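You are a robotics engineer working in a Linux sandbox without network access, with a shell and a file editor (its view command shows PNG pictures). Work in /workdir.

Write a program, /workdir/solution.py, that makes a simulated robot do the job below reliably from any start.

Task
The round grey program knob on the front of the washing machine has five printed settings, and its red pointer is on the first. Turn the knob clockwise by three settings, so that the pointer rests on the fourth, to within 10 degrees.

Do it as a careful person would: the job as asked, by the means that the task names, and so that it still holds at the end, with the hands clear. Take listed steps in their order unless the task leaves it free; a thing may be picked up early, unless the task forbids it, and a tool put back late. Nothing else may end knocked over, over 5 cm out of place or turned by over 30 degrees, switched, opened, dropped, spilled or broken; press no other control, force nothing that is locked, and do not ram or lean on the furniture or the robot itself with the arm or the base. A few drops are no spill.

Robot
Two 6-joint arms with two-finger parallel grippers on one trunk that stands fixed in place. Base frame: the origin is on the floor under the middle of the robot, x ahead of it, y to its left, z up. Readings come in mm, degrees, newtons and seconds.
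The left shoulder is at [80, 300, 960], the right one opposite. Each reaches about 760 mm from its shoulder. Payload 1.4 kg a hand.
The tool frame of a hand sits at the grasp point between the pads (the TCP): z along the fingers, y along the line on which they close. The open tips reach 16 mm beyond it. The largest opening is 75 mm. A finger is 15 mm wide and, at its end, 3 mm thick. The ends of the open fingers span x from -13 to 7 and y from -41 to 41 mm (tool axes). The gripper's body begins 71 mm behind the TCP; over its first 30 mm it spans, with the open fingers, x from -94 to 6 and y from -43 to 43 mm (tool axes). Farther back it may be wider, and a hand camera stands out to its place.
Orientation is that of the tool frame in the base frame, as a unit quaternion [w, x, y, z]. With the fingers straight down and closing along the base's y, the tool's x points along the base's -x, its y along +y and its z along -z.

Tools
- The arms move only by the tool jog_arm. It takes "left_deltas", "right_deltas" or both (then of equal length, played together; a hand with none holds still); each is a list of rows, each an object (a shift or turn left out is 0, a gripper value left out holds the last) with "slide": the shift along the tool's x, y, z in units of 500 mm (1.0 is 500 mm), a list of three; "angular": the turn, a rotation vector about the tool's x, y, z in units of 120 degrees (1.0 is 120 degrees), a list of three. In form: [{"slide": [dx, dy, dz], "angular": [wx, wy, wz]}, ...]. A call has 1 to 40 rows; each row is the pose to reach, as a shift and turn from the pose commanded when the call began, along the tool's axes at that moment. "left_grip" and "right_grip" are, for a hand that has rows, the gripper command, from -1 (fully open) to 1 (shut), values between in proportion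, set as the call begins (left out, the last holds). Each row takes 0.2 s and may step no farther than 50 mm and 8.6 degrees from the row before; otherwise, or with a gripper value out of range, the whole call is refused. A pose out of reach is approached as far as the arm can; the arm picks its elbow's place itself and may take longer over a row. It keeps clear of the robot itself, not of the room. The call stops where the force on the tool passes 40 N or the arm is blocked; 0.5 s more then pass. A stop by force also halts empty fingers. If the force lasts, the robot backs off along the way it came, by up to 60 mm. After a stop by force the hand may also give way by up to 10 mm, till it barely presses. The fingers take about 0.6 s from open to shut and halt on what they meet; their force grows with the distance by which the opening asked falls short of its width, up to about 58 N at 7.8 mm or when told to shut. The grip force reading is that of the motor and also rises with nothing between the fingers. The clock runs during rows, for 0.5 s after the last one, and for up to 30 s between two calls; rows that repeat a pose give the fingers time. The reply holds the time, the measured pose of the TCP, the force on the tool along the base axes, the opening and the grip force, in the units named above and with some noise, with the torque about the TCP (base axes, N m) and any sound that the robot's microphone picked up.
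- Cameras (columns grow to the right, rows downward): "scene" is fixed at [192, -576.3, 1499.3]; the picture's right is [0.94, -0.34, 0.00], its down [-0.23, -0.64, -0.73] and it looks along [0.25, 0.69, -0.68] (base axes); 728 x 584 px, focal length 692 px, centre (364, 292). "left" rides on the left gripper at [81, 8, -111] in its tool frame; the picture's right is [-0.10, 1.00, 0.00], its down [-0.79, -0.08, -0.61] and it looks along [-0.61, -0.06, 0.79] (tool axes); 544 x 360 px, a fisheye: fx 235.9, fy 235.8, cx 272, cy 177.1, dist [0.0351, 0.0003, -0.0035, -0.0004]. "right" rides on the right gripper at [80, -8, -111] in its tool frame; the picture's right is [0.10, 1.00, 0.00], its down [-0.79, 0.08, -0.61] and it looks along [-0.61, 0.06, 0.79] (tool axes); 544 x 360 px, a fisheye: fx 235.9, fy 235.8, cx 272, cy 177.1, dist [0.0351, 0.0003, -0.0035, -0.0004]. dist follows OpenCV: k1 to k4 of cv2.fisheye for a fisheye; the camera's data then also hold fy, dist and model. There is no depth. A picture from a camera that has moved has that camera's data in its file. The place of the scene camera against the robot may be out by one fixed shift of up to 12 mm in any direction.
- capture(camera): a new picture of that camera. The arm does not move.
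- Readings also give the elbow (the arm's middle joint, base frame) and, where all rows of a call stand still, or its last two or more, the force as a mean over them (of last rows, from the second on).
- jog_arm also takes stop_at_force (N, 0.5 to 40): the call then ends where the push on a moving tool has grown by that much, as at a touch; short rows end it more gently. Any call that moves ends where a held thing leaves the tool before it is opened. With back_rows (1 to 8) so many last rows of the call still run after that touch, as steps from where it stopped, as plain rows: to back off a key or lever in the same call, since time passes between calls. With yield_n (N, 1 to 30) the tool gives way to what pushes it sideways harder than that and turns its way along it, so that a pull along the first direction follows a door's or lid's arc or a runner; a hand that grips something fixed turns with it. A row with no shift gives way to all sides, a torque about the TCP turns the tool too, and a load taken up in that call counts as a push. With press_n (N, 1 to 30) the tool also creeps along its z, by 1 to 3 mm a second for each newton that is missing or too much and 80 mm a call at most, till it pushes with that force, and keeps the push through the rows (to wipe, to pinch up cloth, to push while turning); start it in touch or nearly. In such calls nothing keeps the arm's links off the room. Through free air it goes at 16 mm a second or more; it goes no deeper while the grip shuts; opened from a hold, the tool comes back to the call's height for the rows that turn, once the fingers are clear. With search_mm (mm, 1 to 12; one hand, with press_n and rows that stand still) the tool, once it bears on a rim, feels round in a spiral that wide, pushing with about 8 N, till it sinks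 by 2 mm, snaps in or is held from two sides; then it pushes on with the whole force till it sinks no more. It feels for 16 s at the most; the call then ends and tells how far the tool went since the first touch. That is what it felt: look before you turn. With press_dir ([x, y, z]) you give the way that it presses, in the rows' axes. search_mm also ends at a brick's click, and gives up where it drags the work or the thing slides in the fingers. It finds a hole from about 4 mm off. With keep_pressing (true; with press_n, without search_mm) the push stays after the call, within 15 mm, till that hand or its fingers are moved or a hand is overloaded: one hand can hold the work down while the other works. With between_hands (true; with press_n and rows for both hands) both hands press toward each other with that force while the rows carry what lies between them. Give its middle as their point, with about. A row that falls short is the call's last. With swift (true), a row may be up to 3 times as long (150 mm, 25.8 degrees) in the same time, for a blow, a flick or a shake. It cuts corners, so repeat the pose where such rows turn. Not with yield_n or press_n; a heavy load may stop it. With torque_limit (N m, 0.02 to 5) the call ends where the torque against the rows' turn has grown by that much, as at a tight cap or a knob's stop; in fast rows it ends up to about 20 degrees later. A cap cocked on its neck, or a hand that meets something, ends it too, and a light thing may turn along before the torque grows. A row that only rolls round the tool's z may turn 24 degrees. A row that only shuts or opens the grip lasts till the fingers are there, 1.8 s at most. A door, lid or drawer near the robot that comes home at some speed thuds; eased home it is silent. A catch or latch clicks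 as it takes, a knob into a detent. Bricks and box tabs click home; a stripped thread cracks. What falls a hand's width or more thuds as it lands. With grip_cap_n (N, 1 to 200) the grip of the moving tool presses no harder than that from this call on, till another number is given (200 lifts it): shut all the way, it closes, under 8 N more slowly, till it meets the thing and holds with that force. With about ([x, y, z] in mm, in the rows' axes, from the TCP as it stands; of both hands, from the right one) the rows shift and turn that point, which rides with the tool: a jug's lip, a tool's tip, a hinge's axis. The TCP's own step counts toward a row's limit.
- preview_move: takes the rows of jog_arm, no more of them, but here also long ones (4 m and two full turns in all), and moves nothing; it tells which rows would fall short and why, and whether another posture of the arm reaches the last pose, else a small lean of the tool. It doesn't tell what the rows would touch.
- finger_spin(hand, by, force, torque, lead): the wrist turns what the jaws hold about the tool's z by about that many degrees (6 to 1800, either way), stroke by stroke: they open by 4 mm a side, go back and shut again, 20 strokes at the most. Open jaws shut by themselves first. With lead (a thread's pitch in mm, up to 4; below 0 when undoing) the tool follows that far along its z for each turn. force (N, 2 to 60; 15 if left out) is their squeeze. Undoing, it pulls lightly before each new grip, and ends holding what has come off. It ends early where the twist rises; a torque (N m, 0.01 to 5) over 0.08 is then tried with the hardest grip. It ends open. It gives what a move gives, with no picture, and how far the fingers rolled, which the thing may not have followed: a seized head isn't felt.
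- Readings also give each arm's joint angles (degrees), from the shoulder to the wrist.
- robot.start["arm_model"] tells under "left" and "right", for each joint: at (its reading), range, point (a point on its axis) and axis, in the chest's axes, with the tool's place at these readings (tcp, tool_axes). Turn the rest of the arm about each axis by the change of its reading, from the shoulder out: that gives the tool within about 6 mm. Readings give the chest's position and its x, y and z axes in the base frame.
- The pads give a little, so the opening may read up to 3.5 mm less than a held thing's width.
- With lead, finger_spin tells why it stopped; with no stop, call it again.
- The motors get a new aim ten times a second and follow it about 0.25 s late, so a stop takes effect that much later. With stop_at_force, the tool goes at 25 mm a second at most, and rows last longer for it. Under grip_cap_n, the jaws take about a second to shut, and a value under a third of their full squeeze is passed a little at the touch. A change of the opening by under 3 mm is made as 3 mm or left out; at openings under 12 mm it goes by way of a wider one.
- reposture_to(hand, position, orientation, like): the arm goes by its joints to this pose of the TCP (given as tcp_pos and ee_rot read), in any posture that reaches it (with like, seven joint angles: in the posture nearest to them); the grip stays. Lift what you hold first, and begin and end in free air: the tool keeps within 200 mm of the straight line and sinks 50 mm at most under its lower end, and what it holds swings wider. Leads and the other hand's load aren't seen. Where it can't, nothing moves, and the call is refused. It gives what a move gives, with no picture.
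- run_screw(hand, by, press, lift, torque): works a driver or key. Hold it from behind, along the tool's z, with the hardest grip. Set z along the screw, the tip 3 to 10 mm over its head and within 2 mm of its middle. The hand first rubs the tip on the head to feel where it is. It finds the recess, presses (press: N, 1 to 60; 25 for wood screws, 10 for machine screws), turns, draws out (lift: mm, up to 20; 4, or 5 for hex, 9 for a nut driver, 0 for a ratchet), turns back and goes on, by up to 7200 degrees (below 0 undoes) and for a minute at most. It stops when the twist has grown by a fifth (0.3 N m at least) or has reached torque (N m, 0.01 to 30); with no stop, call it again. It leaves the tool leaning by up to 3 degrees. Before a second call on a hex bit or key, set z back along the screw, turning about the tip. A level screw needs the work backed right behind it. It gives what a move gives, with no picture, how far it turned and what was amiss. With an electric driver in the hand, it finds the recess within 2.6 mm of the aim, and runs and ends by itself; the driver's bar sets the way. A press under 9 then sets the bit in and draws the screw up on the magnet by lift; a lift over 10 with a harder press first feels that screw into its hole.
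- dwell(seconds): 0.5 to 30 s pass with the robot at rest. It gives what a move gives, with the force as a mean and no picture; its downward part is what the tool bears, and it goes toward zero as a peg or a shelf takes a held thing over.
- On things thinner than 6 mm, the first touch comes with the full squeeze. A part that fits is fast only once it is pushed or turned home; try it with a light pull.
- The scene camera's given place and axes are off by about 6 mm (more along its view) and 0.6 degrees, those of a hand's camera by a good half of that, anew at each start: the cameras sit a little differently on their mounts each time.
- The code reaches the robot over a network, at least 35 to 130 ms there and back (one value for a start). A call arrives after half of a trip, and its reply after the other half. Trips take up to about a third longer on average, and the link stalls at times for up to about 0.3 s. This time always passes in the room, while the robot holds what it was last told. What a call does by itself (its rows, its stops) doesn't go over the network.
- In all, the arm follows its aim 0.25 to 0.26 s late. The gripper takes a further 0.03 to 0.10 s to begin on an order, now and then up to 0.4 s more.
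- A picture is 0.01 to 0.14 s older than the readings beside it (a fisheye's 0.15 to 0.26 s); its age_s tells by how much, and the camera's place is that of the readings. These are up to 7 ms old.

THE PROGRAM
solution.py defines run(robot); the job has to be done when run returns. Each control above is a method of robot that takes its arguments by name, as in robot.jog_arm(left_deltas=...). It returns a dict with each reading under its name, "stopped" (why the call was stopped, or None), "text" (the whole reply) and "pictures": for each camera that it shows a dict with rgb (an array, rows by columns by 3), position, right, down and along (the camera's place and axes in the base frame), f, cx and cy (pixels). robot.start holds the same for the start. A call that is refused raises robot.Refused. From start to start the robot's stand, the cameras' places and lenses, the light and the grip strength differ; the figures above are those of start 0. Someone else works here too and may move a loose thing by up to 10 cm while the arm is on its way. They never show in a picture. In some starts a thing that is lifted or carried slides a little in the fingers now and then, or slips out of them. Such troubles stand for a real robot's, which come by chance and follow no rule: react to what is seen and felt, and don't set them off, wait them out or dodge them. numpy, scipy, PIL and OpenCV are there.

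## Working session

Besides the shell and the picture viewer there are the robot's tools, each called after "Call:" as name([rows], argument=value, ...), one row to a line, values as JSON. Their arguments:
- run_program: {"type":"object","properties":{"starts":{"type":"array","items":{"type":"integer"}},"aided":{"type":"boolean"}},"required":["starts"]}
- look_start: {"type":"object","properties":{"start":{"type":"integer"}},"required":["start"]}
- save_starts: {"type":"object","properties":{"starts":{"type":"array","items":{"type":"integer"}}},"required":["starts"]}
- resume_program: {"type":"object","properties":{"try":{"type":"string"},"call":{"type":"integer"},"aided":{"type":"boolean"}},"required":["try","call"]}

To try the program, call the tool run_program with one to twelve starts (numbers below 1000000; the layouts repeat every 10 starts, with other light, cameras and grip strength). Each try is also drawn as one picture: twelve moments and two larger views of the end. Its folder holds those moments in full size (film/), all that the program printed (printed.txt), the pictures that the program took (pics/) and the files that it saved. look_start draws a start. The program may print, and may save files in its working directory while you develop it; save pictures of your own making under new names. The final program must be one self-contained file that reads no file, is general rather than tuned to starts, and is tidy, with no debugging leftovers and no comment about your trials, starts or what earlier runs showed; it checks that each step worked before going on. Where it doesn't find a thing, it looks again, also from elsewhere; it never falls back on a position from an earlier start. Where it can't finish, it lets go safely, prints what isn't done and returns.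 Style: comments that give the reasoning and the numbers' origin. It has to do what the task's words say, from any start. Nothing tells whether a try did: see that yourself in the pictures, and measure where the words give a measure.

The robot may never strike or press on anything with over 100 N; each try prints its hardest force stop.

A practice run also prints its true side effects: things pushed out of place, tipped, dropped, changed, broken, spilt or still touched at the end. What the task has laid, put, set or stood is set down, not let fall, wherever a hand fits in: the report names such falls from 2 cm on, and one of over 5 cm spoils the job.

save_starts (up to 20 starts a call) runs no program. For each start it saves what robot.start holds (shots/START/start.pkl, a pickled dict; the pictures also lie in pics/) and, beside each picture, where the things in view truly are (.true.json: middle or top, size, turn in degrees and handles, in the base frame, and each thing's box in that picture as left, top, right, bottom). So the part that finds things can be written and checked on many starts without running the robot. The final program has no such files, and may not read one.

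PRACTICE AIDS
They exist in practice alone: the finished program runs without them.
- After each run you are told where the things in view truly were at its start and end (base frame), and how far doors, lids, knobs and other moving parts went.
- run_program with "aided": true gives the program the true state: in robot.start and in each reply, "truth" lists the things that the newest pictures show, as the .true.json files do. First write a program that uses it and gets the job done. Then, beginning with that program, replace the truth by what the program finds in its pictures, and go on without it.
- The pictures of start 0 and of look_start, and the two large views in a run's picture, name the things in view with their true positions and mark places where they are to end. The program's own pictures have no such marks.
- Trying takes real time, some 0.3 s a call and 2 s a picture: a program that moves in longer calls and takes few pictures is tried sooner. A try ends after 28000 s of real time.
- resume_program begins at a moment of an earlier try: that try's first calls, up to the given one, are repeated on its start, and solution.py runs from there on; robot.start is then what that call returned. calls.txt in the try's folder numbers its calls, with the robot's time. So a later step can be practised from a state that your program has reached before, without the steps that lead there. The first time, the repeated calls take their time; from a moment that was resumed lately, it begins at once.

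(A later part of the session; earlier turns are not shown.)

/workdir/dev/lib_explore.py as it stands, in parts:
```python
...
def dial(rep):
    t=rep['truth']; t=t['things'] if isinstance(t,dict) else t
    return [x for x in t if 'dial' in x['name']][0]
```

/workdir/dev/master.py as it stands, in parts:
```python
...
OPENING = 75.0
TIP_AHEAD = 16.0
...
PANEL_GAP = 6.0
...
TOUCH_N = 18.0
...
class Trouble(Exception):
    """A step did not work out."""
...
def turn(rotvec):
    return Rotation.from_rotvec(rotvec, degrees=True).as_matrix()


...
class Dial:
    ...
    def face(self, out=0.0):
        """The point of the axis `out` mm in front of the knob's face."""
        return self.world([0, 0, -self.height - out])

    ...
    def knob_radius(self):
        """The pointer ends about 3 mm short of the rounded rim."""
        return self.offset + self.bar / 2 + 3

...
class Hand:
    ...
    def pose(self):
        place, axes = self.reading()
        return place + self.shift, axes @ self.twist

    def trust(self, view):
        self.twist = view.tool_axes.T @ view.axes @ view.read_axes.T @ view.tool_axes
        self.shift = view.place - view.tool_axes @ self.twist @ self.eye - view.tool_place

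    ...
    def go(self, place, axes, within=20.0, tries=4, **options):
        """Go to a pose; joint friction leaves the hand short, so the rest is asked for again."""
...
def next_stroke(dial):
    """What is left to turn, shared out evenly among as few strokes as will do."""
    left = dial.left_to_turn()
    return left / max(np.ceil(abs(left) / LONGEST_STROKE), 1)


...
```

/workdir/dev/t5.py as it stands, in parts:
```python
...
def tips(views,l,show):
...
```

```bash
cd /workdir; diff solution.py dev/master.py && echo same; sed -n 1,60p solution.py; echo ...; sed -n '/^class Dial/,/^def dial_in/p' solution.py
```

```text
same
"""Turn a washing machine's program knob from its first setting to its fourth.

The right hand's camera looks for a red pointer with five printed words round
it. The joint readings may be several degrees off, so the dial and the camera's
poses are fitted together from all pictures, and the hand steers by that fit.
The knob is turned in short strokes, and after each one the pointer is read
against the printed words. Units are mm and degrees.
"""
import itertools
from collections import namedtuple

import cv2
import numpy as np
from scipy import ndimage, optimize
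from scipy.spatial.transform import Rotation

# The task: five settings, three steps clockwise, to within 10 degrees.
SETTINGS, STEPS, TOLERANCE = 5, 3, 10.0
# The pointer can be read to about a degree; this leaves most of the tolerance spare.
GOOD_ENOUGH = 2.5

# From the robot's description.
SHOULDER = np.array([80.0, -300.0, 960.0])
ARM_REACH = 760.0
OPENING = 75.0
TIP_AHEAD = 16.0
SLIDE_UNIT, TURN_UNIT = 500.0, 120.0
# The corners of the open fingers that stand out farthest in the hand's picture
# (tool axes): the middle of the 3 mm thick ends, on their rounded camera side.
FINGERTIPS = np.array([[4.5, -39.2, TIP_AHEAD], [4.5, 39.2, TIP_AHEAD]])

# Where the search looks: (yaw, pitch, camera height over the shoulder). It begins
# towards the middle of the robot's front; the fisheye covers 60 degrees to each side.
STATIONS = [(35, -8, 40), (45, -24, 110), (25, 8, -10), (-10, -8, 40), (60, -8, 70)]
# Camera distance for measuring the dial: the tips, 150 mm from the camera, stay 80 mm off.
SURVEY_DISTANCE = 230.0
# Views this far to each side give parallax, while the knob still hides little of the words.
SURVEY_SLANT = 16.0
# Rolled by half of this to either side, the gripper's body and camera keep within
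# 80 mm of the knob's axis sideways, clear of whatever sticks out beside the knob.
LONGEST_STROKE = 56.0
# Gap between fingertips and panel: more than 2 % of scale error at the tips' 150 mm.
PANEL_GAP = 6.0
# A firm hold, yet at a knob's radius the pads slip before they can force it.
GRIP_N, TORQUE_LIMIT = 22.0, 1.0
# Above the 15 N that joint friction alone can show in the force reading.
TOUCH_N = 18.0
# Three strokes do the job; the rest are for trimming and for second attempts.
MOST_STROKES = 9

Mark = namedtuple("Mark", "strength pixel slope ray ends")
Ring = namedtuple("Ring", "score origin axes first pitch radius bar")


class Trouble(Exception):
    """A step did not work out."""


# ---------------------------------------------------------------- geometry

...
class Dial:
    """The knob and its words, fitted together with the poses of the views.

    `origin` is where the knob's axis meets the panel, and z of `axes` runs into
    the panel. The words lie `radius` from the axis, `pitch` degrees apart from
    `first` on. The pointer is a bar with its middle `offset` from the axis and
    `height` above the panel; `pointer` holds its angle at first and after
    each time that the hand was at the knob.
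    """

    GRAIN = 0.5   # mm a sample in the words' patches, finer than any view's pixels
    LEEWAY = 7    # how far from its expected place a word is looked for

    def __init__(self, views, ring):
        """Begin with a ring that was found in the first of the views."""
        self.views, self.axes, self.bar = list(views), ring.axes, ring.bar
        self.first, self.pitch, self.radius = ring.first, ring.pitch, ring.radius
        # Only starting values for the fit: a knob's usual proportions.
        self.offset, self.height = ring.bar, 0.5 * ring.radius
        self.origin = ring.origin + self.height * ring.axes[:, 2]
        self.words = self.even_words()
        self.pointer = [ring.first]
        self.bias = np.zeros(3)
        self.window, self.prints = 0, []
        for teachers in (views[:1], views, views):
            self.refit(teachers)

    def even_words(self):
        return self.radius * heading(self.first + self.pitch * np.arange(SETTINGS))

    def world(self, points):
        return self.origin + np.asarray(points) @ self.axes.T

    def face(self, out=0.0):
        """The point of the axis `out` mm in front of the knob's face."""
        return self.world([0, 0, -self.height - out])

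    def pointer_at(self, angle, farther=0.0):
        return self.world((self.offset + farther) * heading(angle) - [0, 0, self.height])

    def knob_radius(self):
        """The pointer ends about 3 mm short of the rounded rim."""
        return self.offset + self.bar / 2 + 3

    def left_to_turn(self):
        return self.first + STEPS * self.pitch - self.pointer[-1]

    def patch(self, view, k, margin=0):
        """The ink round word k as if seen squarely, and where nothing hides the panel."""
        around = square(self.window + margin, self.GRAIN)
        spots = self.words[k] + around
        eye = (view.place - self.origin) @ self.axes
        # The line of sight drifts by `lean` while it rises to the knob's height.
        lean = (eye - spots)[..., :2] * self.height / -eye[2]
        part = np.clip(-(spots[..., :2] * lean).sum(-1) / ((lean ** 2).sum(-1) + 1e-9), 0, 1)
        nearest = np.linalg.norm(spots[..., :2] + part[..., None] * lean, axis=-1)
        blur = 1 + 1.5 * np.linalg.norm(eye) / view.focal[0]
        clear = (nearest > self.knob_radius() + blur) & (np.linalg.norm(around, axis=-1) < self.window)
        clear &= view.sample(view.unhidden, self.world(spots)) > 0.99
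        return view.sample(view.ink, self.world(spots)), clear

    def learn(self, views):
        """Take each word's look from these views; their median drops glare in one of them."""
        self.window = round(0.9 * self.radius * np.sin(np.radians(self.pitch / 2)))
        self.words, self.prints = self.even_words(), []
        around = square(self.window, self.GRAIN)
        inner = np.linalg.norm(around, axis=-1) < self.window / 2
        for k in range(SETTINGS):
            for recentre in (True, True, False):
                inks, clear = map(np.array, zip(*(self.patch(view, k) for view in views)))
                ink = np.ma.median(np.ma.array(inks, mask=~clear), axis=0).filled(0).astype(np.float32)
                if recentre:
                    # The knob's shadow looks like ink, and reaches some 7 mm past its rim.
                    past_rim = np.linalg.norm(self.words[k] + around, axis=-1) - self.knob_radius()
                    soft = cv2.GaussianBlur(ink * np.clip(past_rim / 7, 0, 1) ** 2, (0, 0), 1.5 / self.GRAIN)
                    # A word fills over a third of the inner disc; its edge is at half of that level.
                    level = np.percentile(soft[inner], 80)
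                    if level < 0.02:
                        raise Trouble("a printed setting can't be made out")
                    blobs, _ = ndimage.label(soft > level / 2)
                    self.words[k] += around[np.isin(blobs, blobs[inner & (blobs > 0)])].mean(axis=0)
            self.prints.append((ink, clear.any(axis=0)))

    def match(self, view):
        """Find in a view the pixel of each word of which at least half shows."""
        view.words = {}
        for k, (ink, known) in enumerate(self.prints):
            clear = self.patch(view, k)[1] & known
            if ink[clear].sum() < 0.5 * ink.sum():
                continue
            patch = self.patch(view, k, self.LEEWAY)[0]
            fit = cv2.matchTemplate(patch, ink, cv2.TM_CCOEFF_NORMED, mask=clear.astype(np.float32))
            fit = np.nan_to_num(fit, posinf=0, neginf=0)
            i, j = np.unravel_index(fit.argmax(), fit.shape)
            # What glare leaves of a word is too faint to trust, however alike it looks.
            faint = patch[i:i + len(ink), j:j + len(ink)][clear].std() < 0.3 * ink[clear].std()
            if faint or fit[i, j] < 0.6 or not (0 < i < len(fit) - 1 and 0 < j < len(fit) - 1):
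                continue
            # The tops of the parabolas through the best sample and its neighbours.
            top = [n + (a - c) / (2 * (a - 2 * b + c) - 1e-9)
                   for n, (a, b, c) in ((i, fit[i - 1:i + 2, j]), (j, fit[i, j - 1:j + 2]))]
            shift = np.append(np.array(top) * self.GRAIN - self.LEEWAY, 0)
            view.words[k] = view.pixels(self.world(self.words[k] + shift))

    def adjust(self):
        """Fit dial and camera poses to all that was seen. Gives the last pointer's misfit in pixels."""
        views, old_axes, old_pointer = self.views, self.axes, np.array(self.pointer)
        seen = np.array([[v.words.get(k, (np.nan, np.nan)) for k in range(SETTINGS)] + [v.mark.pixel]
                         for v in views])
        found = ~np.isnan(seen)
        slopes = np.array([v.mark.slope for v in views])
        phases = [v.phase for v in views]
        read_places = np.array([v.read_place for v in views])
        read_axes = np.array([v.read_axes for v in views])
        cuts = np.cumsum([3, 2, 3, 5, 2 * SETTINGS, len(self.pointer)])

        def misfits(x):
            self.origin, tilt, self.bias, shape, words, pointer, errors = np.split(x, cuts)
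            self.axes = level_axes(old_axes @ turn([*tilt, 0])[:, 2])
            self.first, self.pitch, self.radius, self.offset, self.height = shape
            self.words = np.column_stack([words.reshape(-1, 2), np.zeros(SETTINGS)])
            self.pointer = list(pointer)
            swings, shifts = np.hsplit(errors.reshape(-1, 6), 2)
            places, axes = read_places + shifts, read_axes @ turn(swings)
            for view, view_place, view_axes in zip(views, places, axes):
                view.place, view.axes = view_place, view_axes
            points = np.concatenate([np.broadcast_to(self.world(self.words), (len(views), SETTINGS, 3)),
                                     self.pointer_at(pointer[phases])[:, None],
                                     self.pointer_at(pointer[phases], 1)[:, None]], axis=1)
            at = views[0].project((points - places[:, None]) @ axes)
            slope = unit(at[:, -1] - at[:, -2])
            # Each misfit is divided by the size that it may well have.
            return np.concatenate([
                np.where(found, at[:, :-1] - seen, 0).ravel() / 0.2,   # a blob's middle, px
                np.degrees(slope[:, 0] * slopes[:, 1] - slope[:, 1] * slopes[:, 0]) / 1.5,
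                (self.words - self.even_words()).ravel() / 0.6,        # lopsided lettering
                (pointer - old_pointer) / 30,                          # holds one that no view shows
                self.bias / 4,                                         # readings: 2 to 6 degrees off,
                (swings - self.bias).ravel() / 0.8,                    # little of it new in each view,
                shifts.ravel() / 2])                                   # and some millimetres

        start = np.concatenate(
            [self.origin, [0, 0], self.bias, [self.first, self.pitch, self.radius, self.offset, self.height],
             self.words[:, :2].ravel(), self.pointer]
            + [np.append(turn_between(v.read_axes, v.axes), v.place - v.read_place) for v in views])
        fit = optimize.least_squares(misfits, start, loss="soft_l1", f_scale=1.5, max_nfev=40, ftol=1e-4)
        off = 0.2 * np.linalg.norm(misfits(fit.x)[:seen.size].reshape(seen.shape), axis=-1)
        # A word more than a pixel and a half from its place was mismatched.
        for view, view_off in zip(views, off):
            view.words = {k: pixel for k, pixel in view.words.items() if view_off[k] < 1.5}
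        return off[-1, -1]

    def refit(self, teachers):
        """Learn the words from these views and fit anew; refuse what is no such dial."""
        self.learn(teachers)
        for view in self.views:
            self.match(view)
        self.adjust()
        self.bar = np.median([np.linalg.norm(v.bar(v.mark, self.face(), self.axes)) for v in teachers])
        if not (15 < self.radius < 75 and 15 < self.pitch < 80 and 0 < self.height < 60):
            raise Trouble("the marks round the red one don't make a dial")

    def check(self):
        """Make sure that this is the task's dial, and that its knob fits between the fingers."""
        words = sum(len(view.words) for view in self.views) / len(self.views)
        uneven = np.linalg.norm(self.words - self.even_words(), axis=1).max()
        if (words < 3.9 or uneven > 3 or self.height < 8 or abs(self.pointer[0] - self.first) > 15
                or not 10 < self.knob_radius() < min(self.radius, OPENING / 2 - 3)):
            raise Trouble("what was seen is no knob with its pointer on the first of five settings")

    def add(self, view):
        """Take a new view into the fit. False if it doesn't show the dial well enough."""
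        # The readings are off by much the same as in the view before.
        last = self.views[-1]
        view.place = view.read_place + last.place - last.read_place
        view.axes = view.read_axes @ last.read_axes.T @ last.axes
        view.phase = len(self.pointer) - 1
        expected = (self.face() - view.place) @ view.axes
        # The pointer lies within 6 degrees of the face's middle, and the readings add their error.
        for mark in [m for m in view.red_marks() if angle_between(m.ray, expected) < 14][:3]:
            view.mark = mark
            # A bar looks the same after half a turn, and no stroke is even a quarter.
            angle = bearing(view.bar(mark, self.face(), self.axes))
            angle = self.pointer[-1] + (angle - self.pointer[-1] + 90) % 180 - 90
            view.aim(mark, self.pointer_at(angle))
            # Only round the true pointer do the words turn up where they belong.
            self.match(view)
            if len(view.words) >= 3:
                break
        else:
            return False
        before = self.pointer[-1]
        if view.phase != last.phase:
            self.pointer[-1] = angle
        self.views.append(view)
        self.adjust()
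        self.match(view)
        if self.adjust() < 2 and len(view.words) >= 3:
            return True
        self.views.pop()
        self.pointer[-1] = before
        self.adjust()
        return False


def dial_in(views):
```

```bash
cd /workdir; sed -n '/^def dial_in/,$p' solution.py; python3 -m pyflakes solution.py 2>&1 | head; awk 'length>115{print FILENAME": "FNR": "length}' solution.py
```

```text
def dial_in(views):
    """The dial that shows in all of these views, or None."""
    candidates = []
    # Twenty marks a view keep the pairing down to seconds; weaker ones are grain.
    for marks in itertools.product(*(view.red_marks()[:20] for view in views)):
        rays = [view.read_axes @ mark.ray for view, mark in zip(views, marks)]
        point = crossing([view.read_place for view in views], rays)
        miss = max(angle_between(ray, point - view.read_place) for view, ray in zip(views, rays))
        # So short a baseline gives the distance to about a fifth.
        if miss < 2.5 and 350 < np.linalg.norm(point - SHOULDER) < 1.2 * ARM_REACH:
            rings = [find_ring(view, mark, point) for view, mark in zip(views, marks)]
            candidates += [(ring, k, marks, point) for k, ring in enumerate(rings)]
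    for ring, k, marks, point in sorted(candidates, key=lambda c: -c[0].score):
        # Black words on white score about 0.2 even when blurred.
        if ring.score < 0.07:
            break
        for view, mark in zip(views, marks):
            view.place, view.axes, view.mark = view.read_place, view.read_axes, mark
            view.aim(mark, point)
        try:
            dial = Dial(views[k:] + views[:k], ring)
            dial.check()
            return dial
        except Trouble:
            for view in views:
                view.place, view.axes = view.read_place, view.read_axes
    return None


# ---------------------------------------------------------------- the hand

class Hand:
    """The right hand. Its pose is the reading, corrected by the latest fitted view."""

    def __init__(self, robot):
        self.robot, self.reply = robot, robot.start
        self.shift, self.twist = np.zeros(3), np.eye(3)
        first = View(robot.start["pictures"]["right"], *self.reading())
        self.views = [first]
        self.eye = (first.place - first.tool_place) @ first.tool_axes
        self.unhidden = first.unhidden
        self.at_knob = False

    def reading(self):
        w, x, y, z = self.reply["right_ee_rot"]
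        return np.array(self.reply["right_tcp_pos"]), Rotation.from_quat([x, y, z, w]).as_matrix()

    def pose(self):
        place, axes = self.reading()
        return place + self.shift, axes @ self.twist

    def trust(self, view):
        self.twist = view.tool_axes.T @ view.axes @ view.read_axes.T @ view.tool_axes
        self.shift = view.place - view.tool_axes @ self.twist @ self.eye - view.tool_place

    def jog(self, slide=(0, 0, 0), angular=(0, 0, 0), step=25.0, **options):
        """Shift and turn in the tool's axes, in rows well under the 50 mm and 8.6 degrees allowed."""
        slide, angular = np.array(slide, float), np.array(angular, float)
        count = int(np.clip(np.ceil(max(np.linalg.norm(slide) / step, np.linalg.norm(angular) / 5)), 1, 39))
        # The last row is repeated: the arm trails by 0.25 s, and a picture is as old again.
        rows = [{"slide": (slide * part / SLIDE_UNIT).tolist(), "angular": (angular * part / TURN_UNIT).tolist()}
                for part in np.minimum(np.arange(1, count + 2) / count, 1)]
        self.reply = self.robot.jog_arm(right_deltas=rows, **options)
        return self.reply["stopped"]

    def go(self, place, axes, within=20.0, tries=4, **options):
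        """Go to a pose; joint friction leaves the hand short, so the rest is asked for again."""
        for _ in range(tries):
            now_place, now_axes = self.pose()
            slide, angular = (place - now_place) @ self.reading()[1], turn_between(now_axes, axes)
            # Friction also leaves the wrist a few degrees off, which does no harm on a round knob.
            if np.linalg.norm(slide) < within and np.linalg.norm(angular) < 5:
                break
            stopped = self.jog(slide, angular, **options)
            if stopped:
                raise Trouble(f"the hand was stopped on its way ({stopped})")

    def face_camera(self, camera_place, target):
        """Put the camera there, with the target well clear of the fingers in its picture."""
        # The tips show 33 degrees off the tool's z, the picture's edge about 5 degrees beyond z.
        axes = level_axes(target - camera_place) @ turn([0, 14, 0])
        self.go(camera_place - axes @ self.eye, axes)

    def look(self):
        view = View(self.robot.capture(camera="right")["pictures"]["right"], *self.reading())
        view.place = view.read_place = view.tool_place + view.tool_axes @ self.eye
        view.unhidden = self.unhidden
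        self.views.append(view)
        return view

    def calibrate(self):
        """Find where the camera sits on its mount, from where it sees the open fingertips."""
        # The room changes behind the fingers, so only they are dark in all views.
        brightest = np.max([view.grey for view in self.views], axis=0)
        view = self.views[0]
        rays = []
        for tip in FINGERTIPS:
            spots = view.tool_place + (tip + square(18, 0.2)) @ view.tool_axes.T
            patch = view.sample(brightest, spots)
            blobs, _ = ndimage.label(patch < np.percentile(patch, [3, 70]).mean())
            if not blobs[0].any():
                raise Trouble("the fingertips can't be made out")
            # The finger enters at the first row; its tip is its last millimetre (5 rows).
            finger = blobs == np.bincount(blobs[0][blobs[0] > 0]).argmax()
            finger[:max(np.nonzero(finger)[0].max() - 4, 0)] = False
            rays.append(unit(spots[finger].mean(axis=0) - view.place) @ view.tool_axes)
        eye = crossing(FINGERTIPS, rays)
        if np.linalg.norm(eye - (view.place - view.tool_place) @ view.tool_axes) > 25:
            raise Trouble("the fingertips aren't seen where they should be")
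        self.eye = eye
        self.unhidden = (~ndimage.binary_dilation(brightest < 0.35, iterations=4)).astype(np.float32)
        for view in self.views[1:]:
            view.read_place = view.tool_place + view.tool_axes @ eye

    def grip(self, command):
        """Shut (1) or open (-1) the fingers, and give their opening once they are at rest."""
        for _ in range(4):
            before = self.reply["right_opening"]
            self.jog(right_grip=command, grip_cap_n=GRIP_N)
            if abs(self.reply["right_opening"] - before) < 1:
                break
        return self.reply["right_opening"]

    def let_go(self):
        """Open, and draw straight back until the tips are well off the knob."""
        if self.at_knob:
            if self.grip(-1) < OPENING - 5:
                raise Trouble("the fingers don't open")
            place = self.reading()[0]
            self.jog((0, 0, -55), step=12)
            # The tips reach at most 20 mm past the knob's face.
            if np.linalg.norm(self.reading()[0] - place) < 30:
                raise Trouble("the hand doesn't come away from the knob")
            self.at_knob = False


# ---------------------------------------------------------------- the job

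def sight(hand, dial):
    """Add a view to the fit. If glare or a finger spoils it, look from a little way off."""
    place, axes = hand.pose()
    for aside in (None, (0, -20, -25), (0, 20, -40), (-25, 0, -60)):
        if aside:
            hand.go(place + axes @ aside, axes)
        if dial.add(hand.look()):
            hand.trust(dial.views[-1])
            return
    raise Trouble("the knob's pointer and settings can't be seen")


def look_at(hand, dial, distance, slant=0):
    """View the dial from `distance`, and `slant` degrees to the side of its axis."""
    hand.face_camera(dial.face() - distance * dial.axes @ turn([slant, 0, 0])[:, 2], dial.face())
    sight(hand, dial)


def review(hand, dial):
    """Read the pointer from along the knob's axis or, failing that, from either side of it."""
    for slant in (0, -SURVEY_SLANT, SURVEY_SLANT):
        try:
            return look_at(hand, dial, SURVEY_DISTANCE, slant)
        except Trouble as trouble:
            print(f"Looking from elsewhere, since {trouble}.")
    raise Trouble("the pointer can't be read from any side")


def search(hand, yaw, pitch, height):
    """Look one way from three places side by side, no farther out than the hand is at rest."""
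    ahead, left, up = heading(yaw), heading(yaw + 90), np.array([0, 0, 1])
    views = []
    for aside, rise in ((-150, 0), (-90, 30), (-30, 0)):
        place = SHOULDER + 170 * ahead + aside * left + (height + rise) * up
        hand.face_camera(place, place + ahead + np.tan(np.radians(pitch)) * up)
        views.append(hand.look())
    return dial_in(views)


def survey(hand, dial):
    """Measure the dial from near by: in two steps, as its distance is only roughly known."""
    hand.trust(dial.views[-1])
    look_at(hand, dial, SURVEY_DISTANCE + 100)
    dial.refit(dial.views[-1:])
    for slant in (-SURVEY_SLANT, SURVEY_SLANT, 0):
        look_at(hand, dial, SURVEY_DISTANCE, slant)
    hand.calibrate()
    for _ in range(2):
        dial.refit(dial.views[-3:])
    dial.check()
    hand.trust(dial.views[-1])


def find_dial(hand):
    """Search from one station after the other, until a dial bears a close look."""
    for station in STATIONS:
        try:
            dial = search(hand, *station)
            if dial:
                survey(hand, dial)
                return dial
        except Trouble as trouble:
            print(f"Looking from elsewhere, since {trouble}.")
    raise Trouble("no red pointer with five settings round it was found within reach")


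def next_stroke(dial):
    """What is left to turn, shared out evenly among as few strokes as will do."""
    left = dial.left_to_turn()
    return left / max(np.ceil(abs(left) / LONGEST_STROKE), 1)


def take_knob(hand, dial):
    """Bring the fingers round the knob, along its axis, and shut them on it."""
    roll = -next_stroke(dial) / 2

    def move_to(out, **options):
        hand.go(dial.face(out), dial.axes @ turn([0, 0, roll]), within=6, **options)

    # Always forwards, so that friction holds the joints back the same way throughout.
    # At 32 mm the tips are still 16 mm off the knob; a look there may call for lining up anew.
    for out in (65, 32):
        move_to(out)
        sight(hand, dial)
    move_to(32)
    # From here on the knob may move, so later views get a pointer angle of their own.
    hand.at_knob = True
    dial.pointer.append(dial.pointer[-1])
    # The TCP goes no deeper than 4 mm past the face, so the knob lies between the pads.
    # One move only: a small correction reverses joints, and then the hand jumps by more.
    out = max(TIP_AHEAD + PANEL_GAP - dial.height, -4)
    move_to(out, tries=1, step=8, stop_at_force=TOUCH_N)
    # The 15 mm wide pads must cover the knob's middle; along y, shutting centres the soft arm.
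    place, axes = hand.pose()
    if np.any(np.abs((dial.face(out) - place) @ axes) > [6, 9, 6]):
        raise Trouble("the hand doesn't get to the knob")
    # The ribs add to the knob's width, and the pads give by up to 3.5 mm.
    if abs(hand.grip(1) - 2 * dial.knob_radius()) > 12:
        raise Trouble("the fingers didn't shut on the knob")


def set_knob(hand, dial):
    """Turn stroke by stroke until a view along the axis shows the pointer on its setting."""
    # By how much the knob falls short of the wrist: joint friction and the pads' give.
    slack, idle = 0.0, 0
    for _ in range(MOST_STROKES):
        before = dial.left_to_turn()
        try:
            take_knob(hand, dial)
            angle = next_stroke(dial)
            roll = angle + np.sign(angle) * slack
            dial.pointer[-1] += angle
            # Whether this ran through or was stopped, the next view tells what came of it.
            hand.jog(angular=(0, 0, roll), torque_limit=TORQUE_LIMIT)
            hand.let_go()
            sight(hand, dial)
            # More than a few degrees is a slip, which needn't happen again.
            slack = np.clip(np.sign(angle) * (roll - dial.pointer[-1] + dial.pointer[-2]), 0, 4)
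            if abs(dial.left_to_turn()) < GOOD_ENOUGH:
                review(hand, dial)
        except Trouble as trouble:
            print(f"Looking again, since {trouble}.")
            hand.let_go()
            review(hand, dial)
        print(f"The pointer has {dial.left_to_turn():.1f} degrees to go.")
        idle = idle + 1 if abs(dial.left_to_turn()) > abs(before) - 1 else 0
        if abs(dial.left_to_turn()) < GOOD_ENOUGH or idle == 3:
            break
    if abs(dial.left_to_turn()) > TOLERANCE:
        raise Trouble(f"the pointer stays {dial.left_to_turn():.0f} degrees short of the fourth setting")


def run(robot):
    hand = Hand(robot)
    try:
        dial = find_dial(hand)
        print(f"Found the knob at {np.round(dial.face())}, its settings {dial.pitch:.1f} degrees apart.")
        set_knob(hand, dial)
        hand.jog((0, 0, -70))
        print("Done: the pointer rests on the fourth setting, and the hand is clear.")
    except (Trouble, robot.Refused) as trouble:
        print(f"Not done: the knob isn't confirmed on its fourth setting, since {trouble}.")
        try:
            hand.let_go()
        except (Trouble, robot.Refused) as further:
            print(f"The hand is still at the knob, since {further}.")
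python3.13: No module named pyflakes
```

```bash
cd /workdir; python3 - <<'E'
s=open('solution.py').read()
def rep(old,new):
    global s
    assert s.count(old)==1,(s.count(old),old)
    s=s.replace(old,new)
rep('''    def move_to(out, **options):
        hand.go(dial.face(out), dial.axes @ turn([0, 0, roll]), within=6, **options)
''','''    room = OPENING / 2 - dial.knob_radius()

    def move_to(out, leeway=room, **options):
        hand.go(dial.face(out), dial.axes @ turn([0, 0, roll]), within=6, **options)
        place, axes = hand.pose()
        if np.any(np.abs((dial.face(out) - place) @ axes) > leeway):
            raise Trouble("the hand doesn't get in line with the knob")
''')
rep('''    roll = -next_stroke(dial) / 2

    room''','''    roll = -next_stroke(dial) / 2
    room''')
rep(s[s.index("    # The TCP goes no deeper"):s.index("    # The ribs add")],
'''    # The TCP goes no deeper than 4 mm past the face, so the knob lies between the pads.
    out = max(TIP_AHEAD + PANEL_GAP - dial.height, -4)
    # One move only: a small correction reverses joints, and then the hand jumps by more.
    # The 15 mm wide pads must cover the knob's middle; along y, shutting centres the soft arm.
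    move_to(out, leeway=(6, 9, 6), tries=1, step=8, stop_at_force=TOUCH_N)
''')
rep("# Gap between fingertips and panel: more than 2 % of scale error at the tips' 150 mm.",
    "# Gap between fingertips and panel: twice what 2 % of scale error makes at the tips' 150 mm.")
rep('''        if not (15 < self.radius < 75''','''        # Wide bounds for any dial that is turned with the fingers.
        if not (15 < self.radius < 75''')
rep('''        if (words < 3.9 or''','''        # Glare may take one word a view; chance marks don't lie on an even ring to 3 mm;
        # the pads need 8 mm of knob, and the fingers 3 mm of room on each side.
        if (words < 3.9 or''')
rep('''        self.unhidden = (~ndimage''','''        # The black gripper stays under about a third of the pictures' white.
        self.unhidden = (~ndimage''')
rep('''        if np.linalg.norm(eye - (view.place''','''        # A mount is out by a centimetre or so; much more means that these weren't the tips.
        if np.linalg.norm(eye - (view.place''')
rep('''    def trust(self, view):
''','''    def trust(self, view):
        """Correct the readings from now on by as much as the fit has corrected this view."""
''')
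rep('''        idle = idle + 1 if''','''        # Three strokes in a row that gain nothing: the knob is stuck, and isn't forced.
        idle = idle + 1 if''')
open('solution.py','w').write(s)
E
cp solution.py dev/master.py; python3 -c "import solution"; rm -rf __pycache__; sed -n '/^def take_knob/,/^def set_knob/p' solution.py
```

```text
def take_knob(hand, dial):
    """Bring the fingers round the knob, along its axis, and shut them on it."""
    roll = -next_stroke(dial) / 2
    room = OPENING / 2 - dial.knob_radius()

    def move_to(out, leeway=room, **options):
        hand.go(dial.face(out), dial.axes @ turn([0, 0, roll]), within=6, **options)
        place, axes = hand.pose()
        if np.any(np.abs((dial.face(out) - place) @ axes) > leeway):
            raise Trouble("the hand doesn't get in line with the knob")

    # Always forwards, so that friction holds the joints back the same way throughout.
    # At 32 mm the tips are still 16 mm off the knob; a look there may call for lining up anew.
    for out in (65, 32):
        move_to(out)
        sight(hand, dial)
    move_to(32)
    # From here on the knob may move, so later views get a pointer angle of their own.
    hand.at_knob = True
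    dial.pointer.append(dial.pointer[-1])
    # The TCP goes no deeper than 4 mm past the face, so the knob lies between the pads.
    out = max(TIP_AHEAD + PANEL_GAP - dial.height, -4)
    # One move only: a small correction reverses joints, and then the hand jumps by more.
    # The 15 mm wide pads must cover the knob's middle; along y, shutting centres the soft arm.
    move_to(out, leeway=(6, 9, 6), tries=1, step=8, stop_at_force=TOUCH_N)
    # The ribs add to the knob's width, and the pads give by up to 3.5 mm.
    if abs(hand.grip(1) - 2 * dial.knob_radius()) > 12:
        raise Trouble("the fingers didn't shut on the knob")


def set_knob(hand, dial):
```

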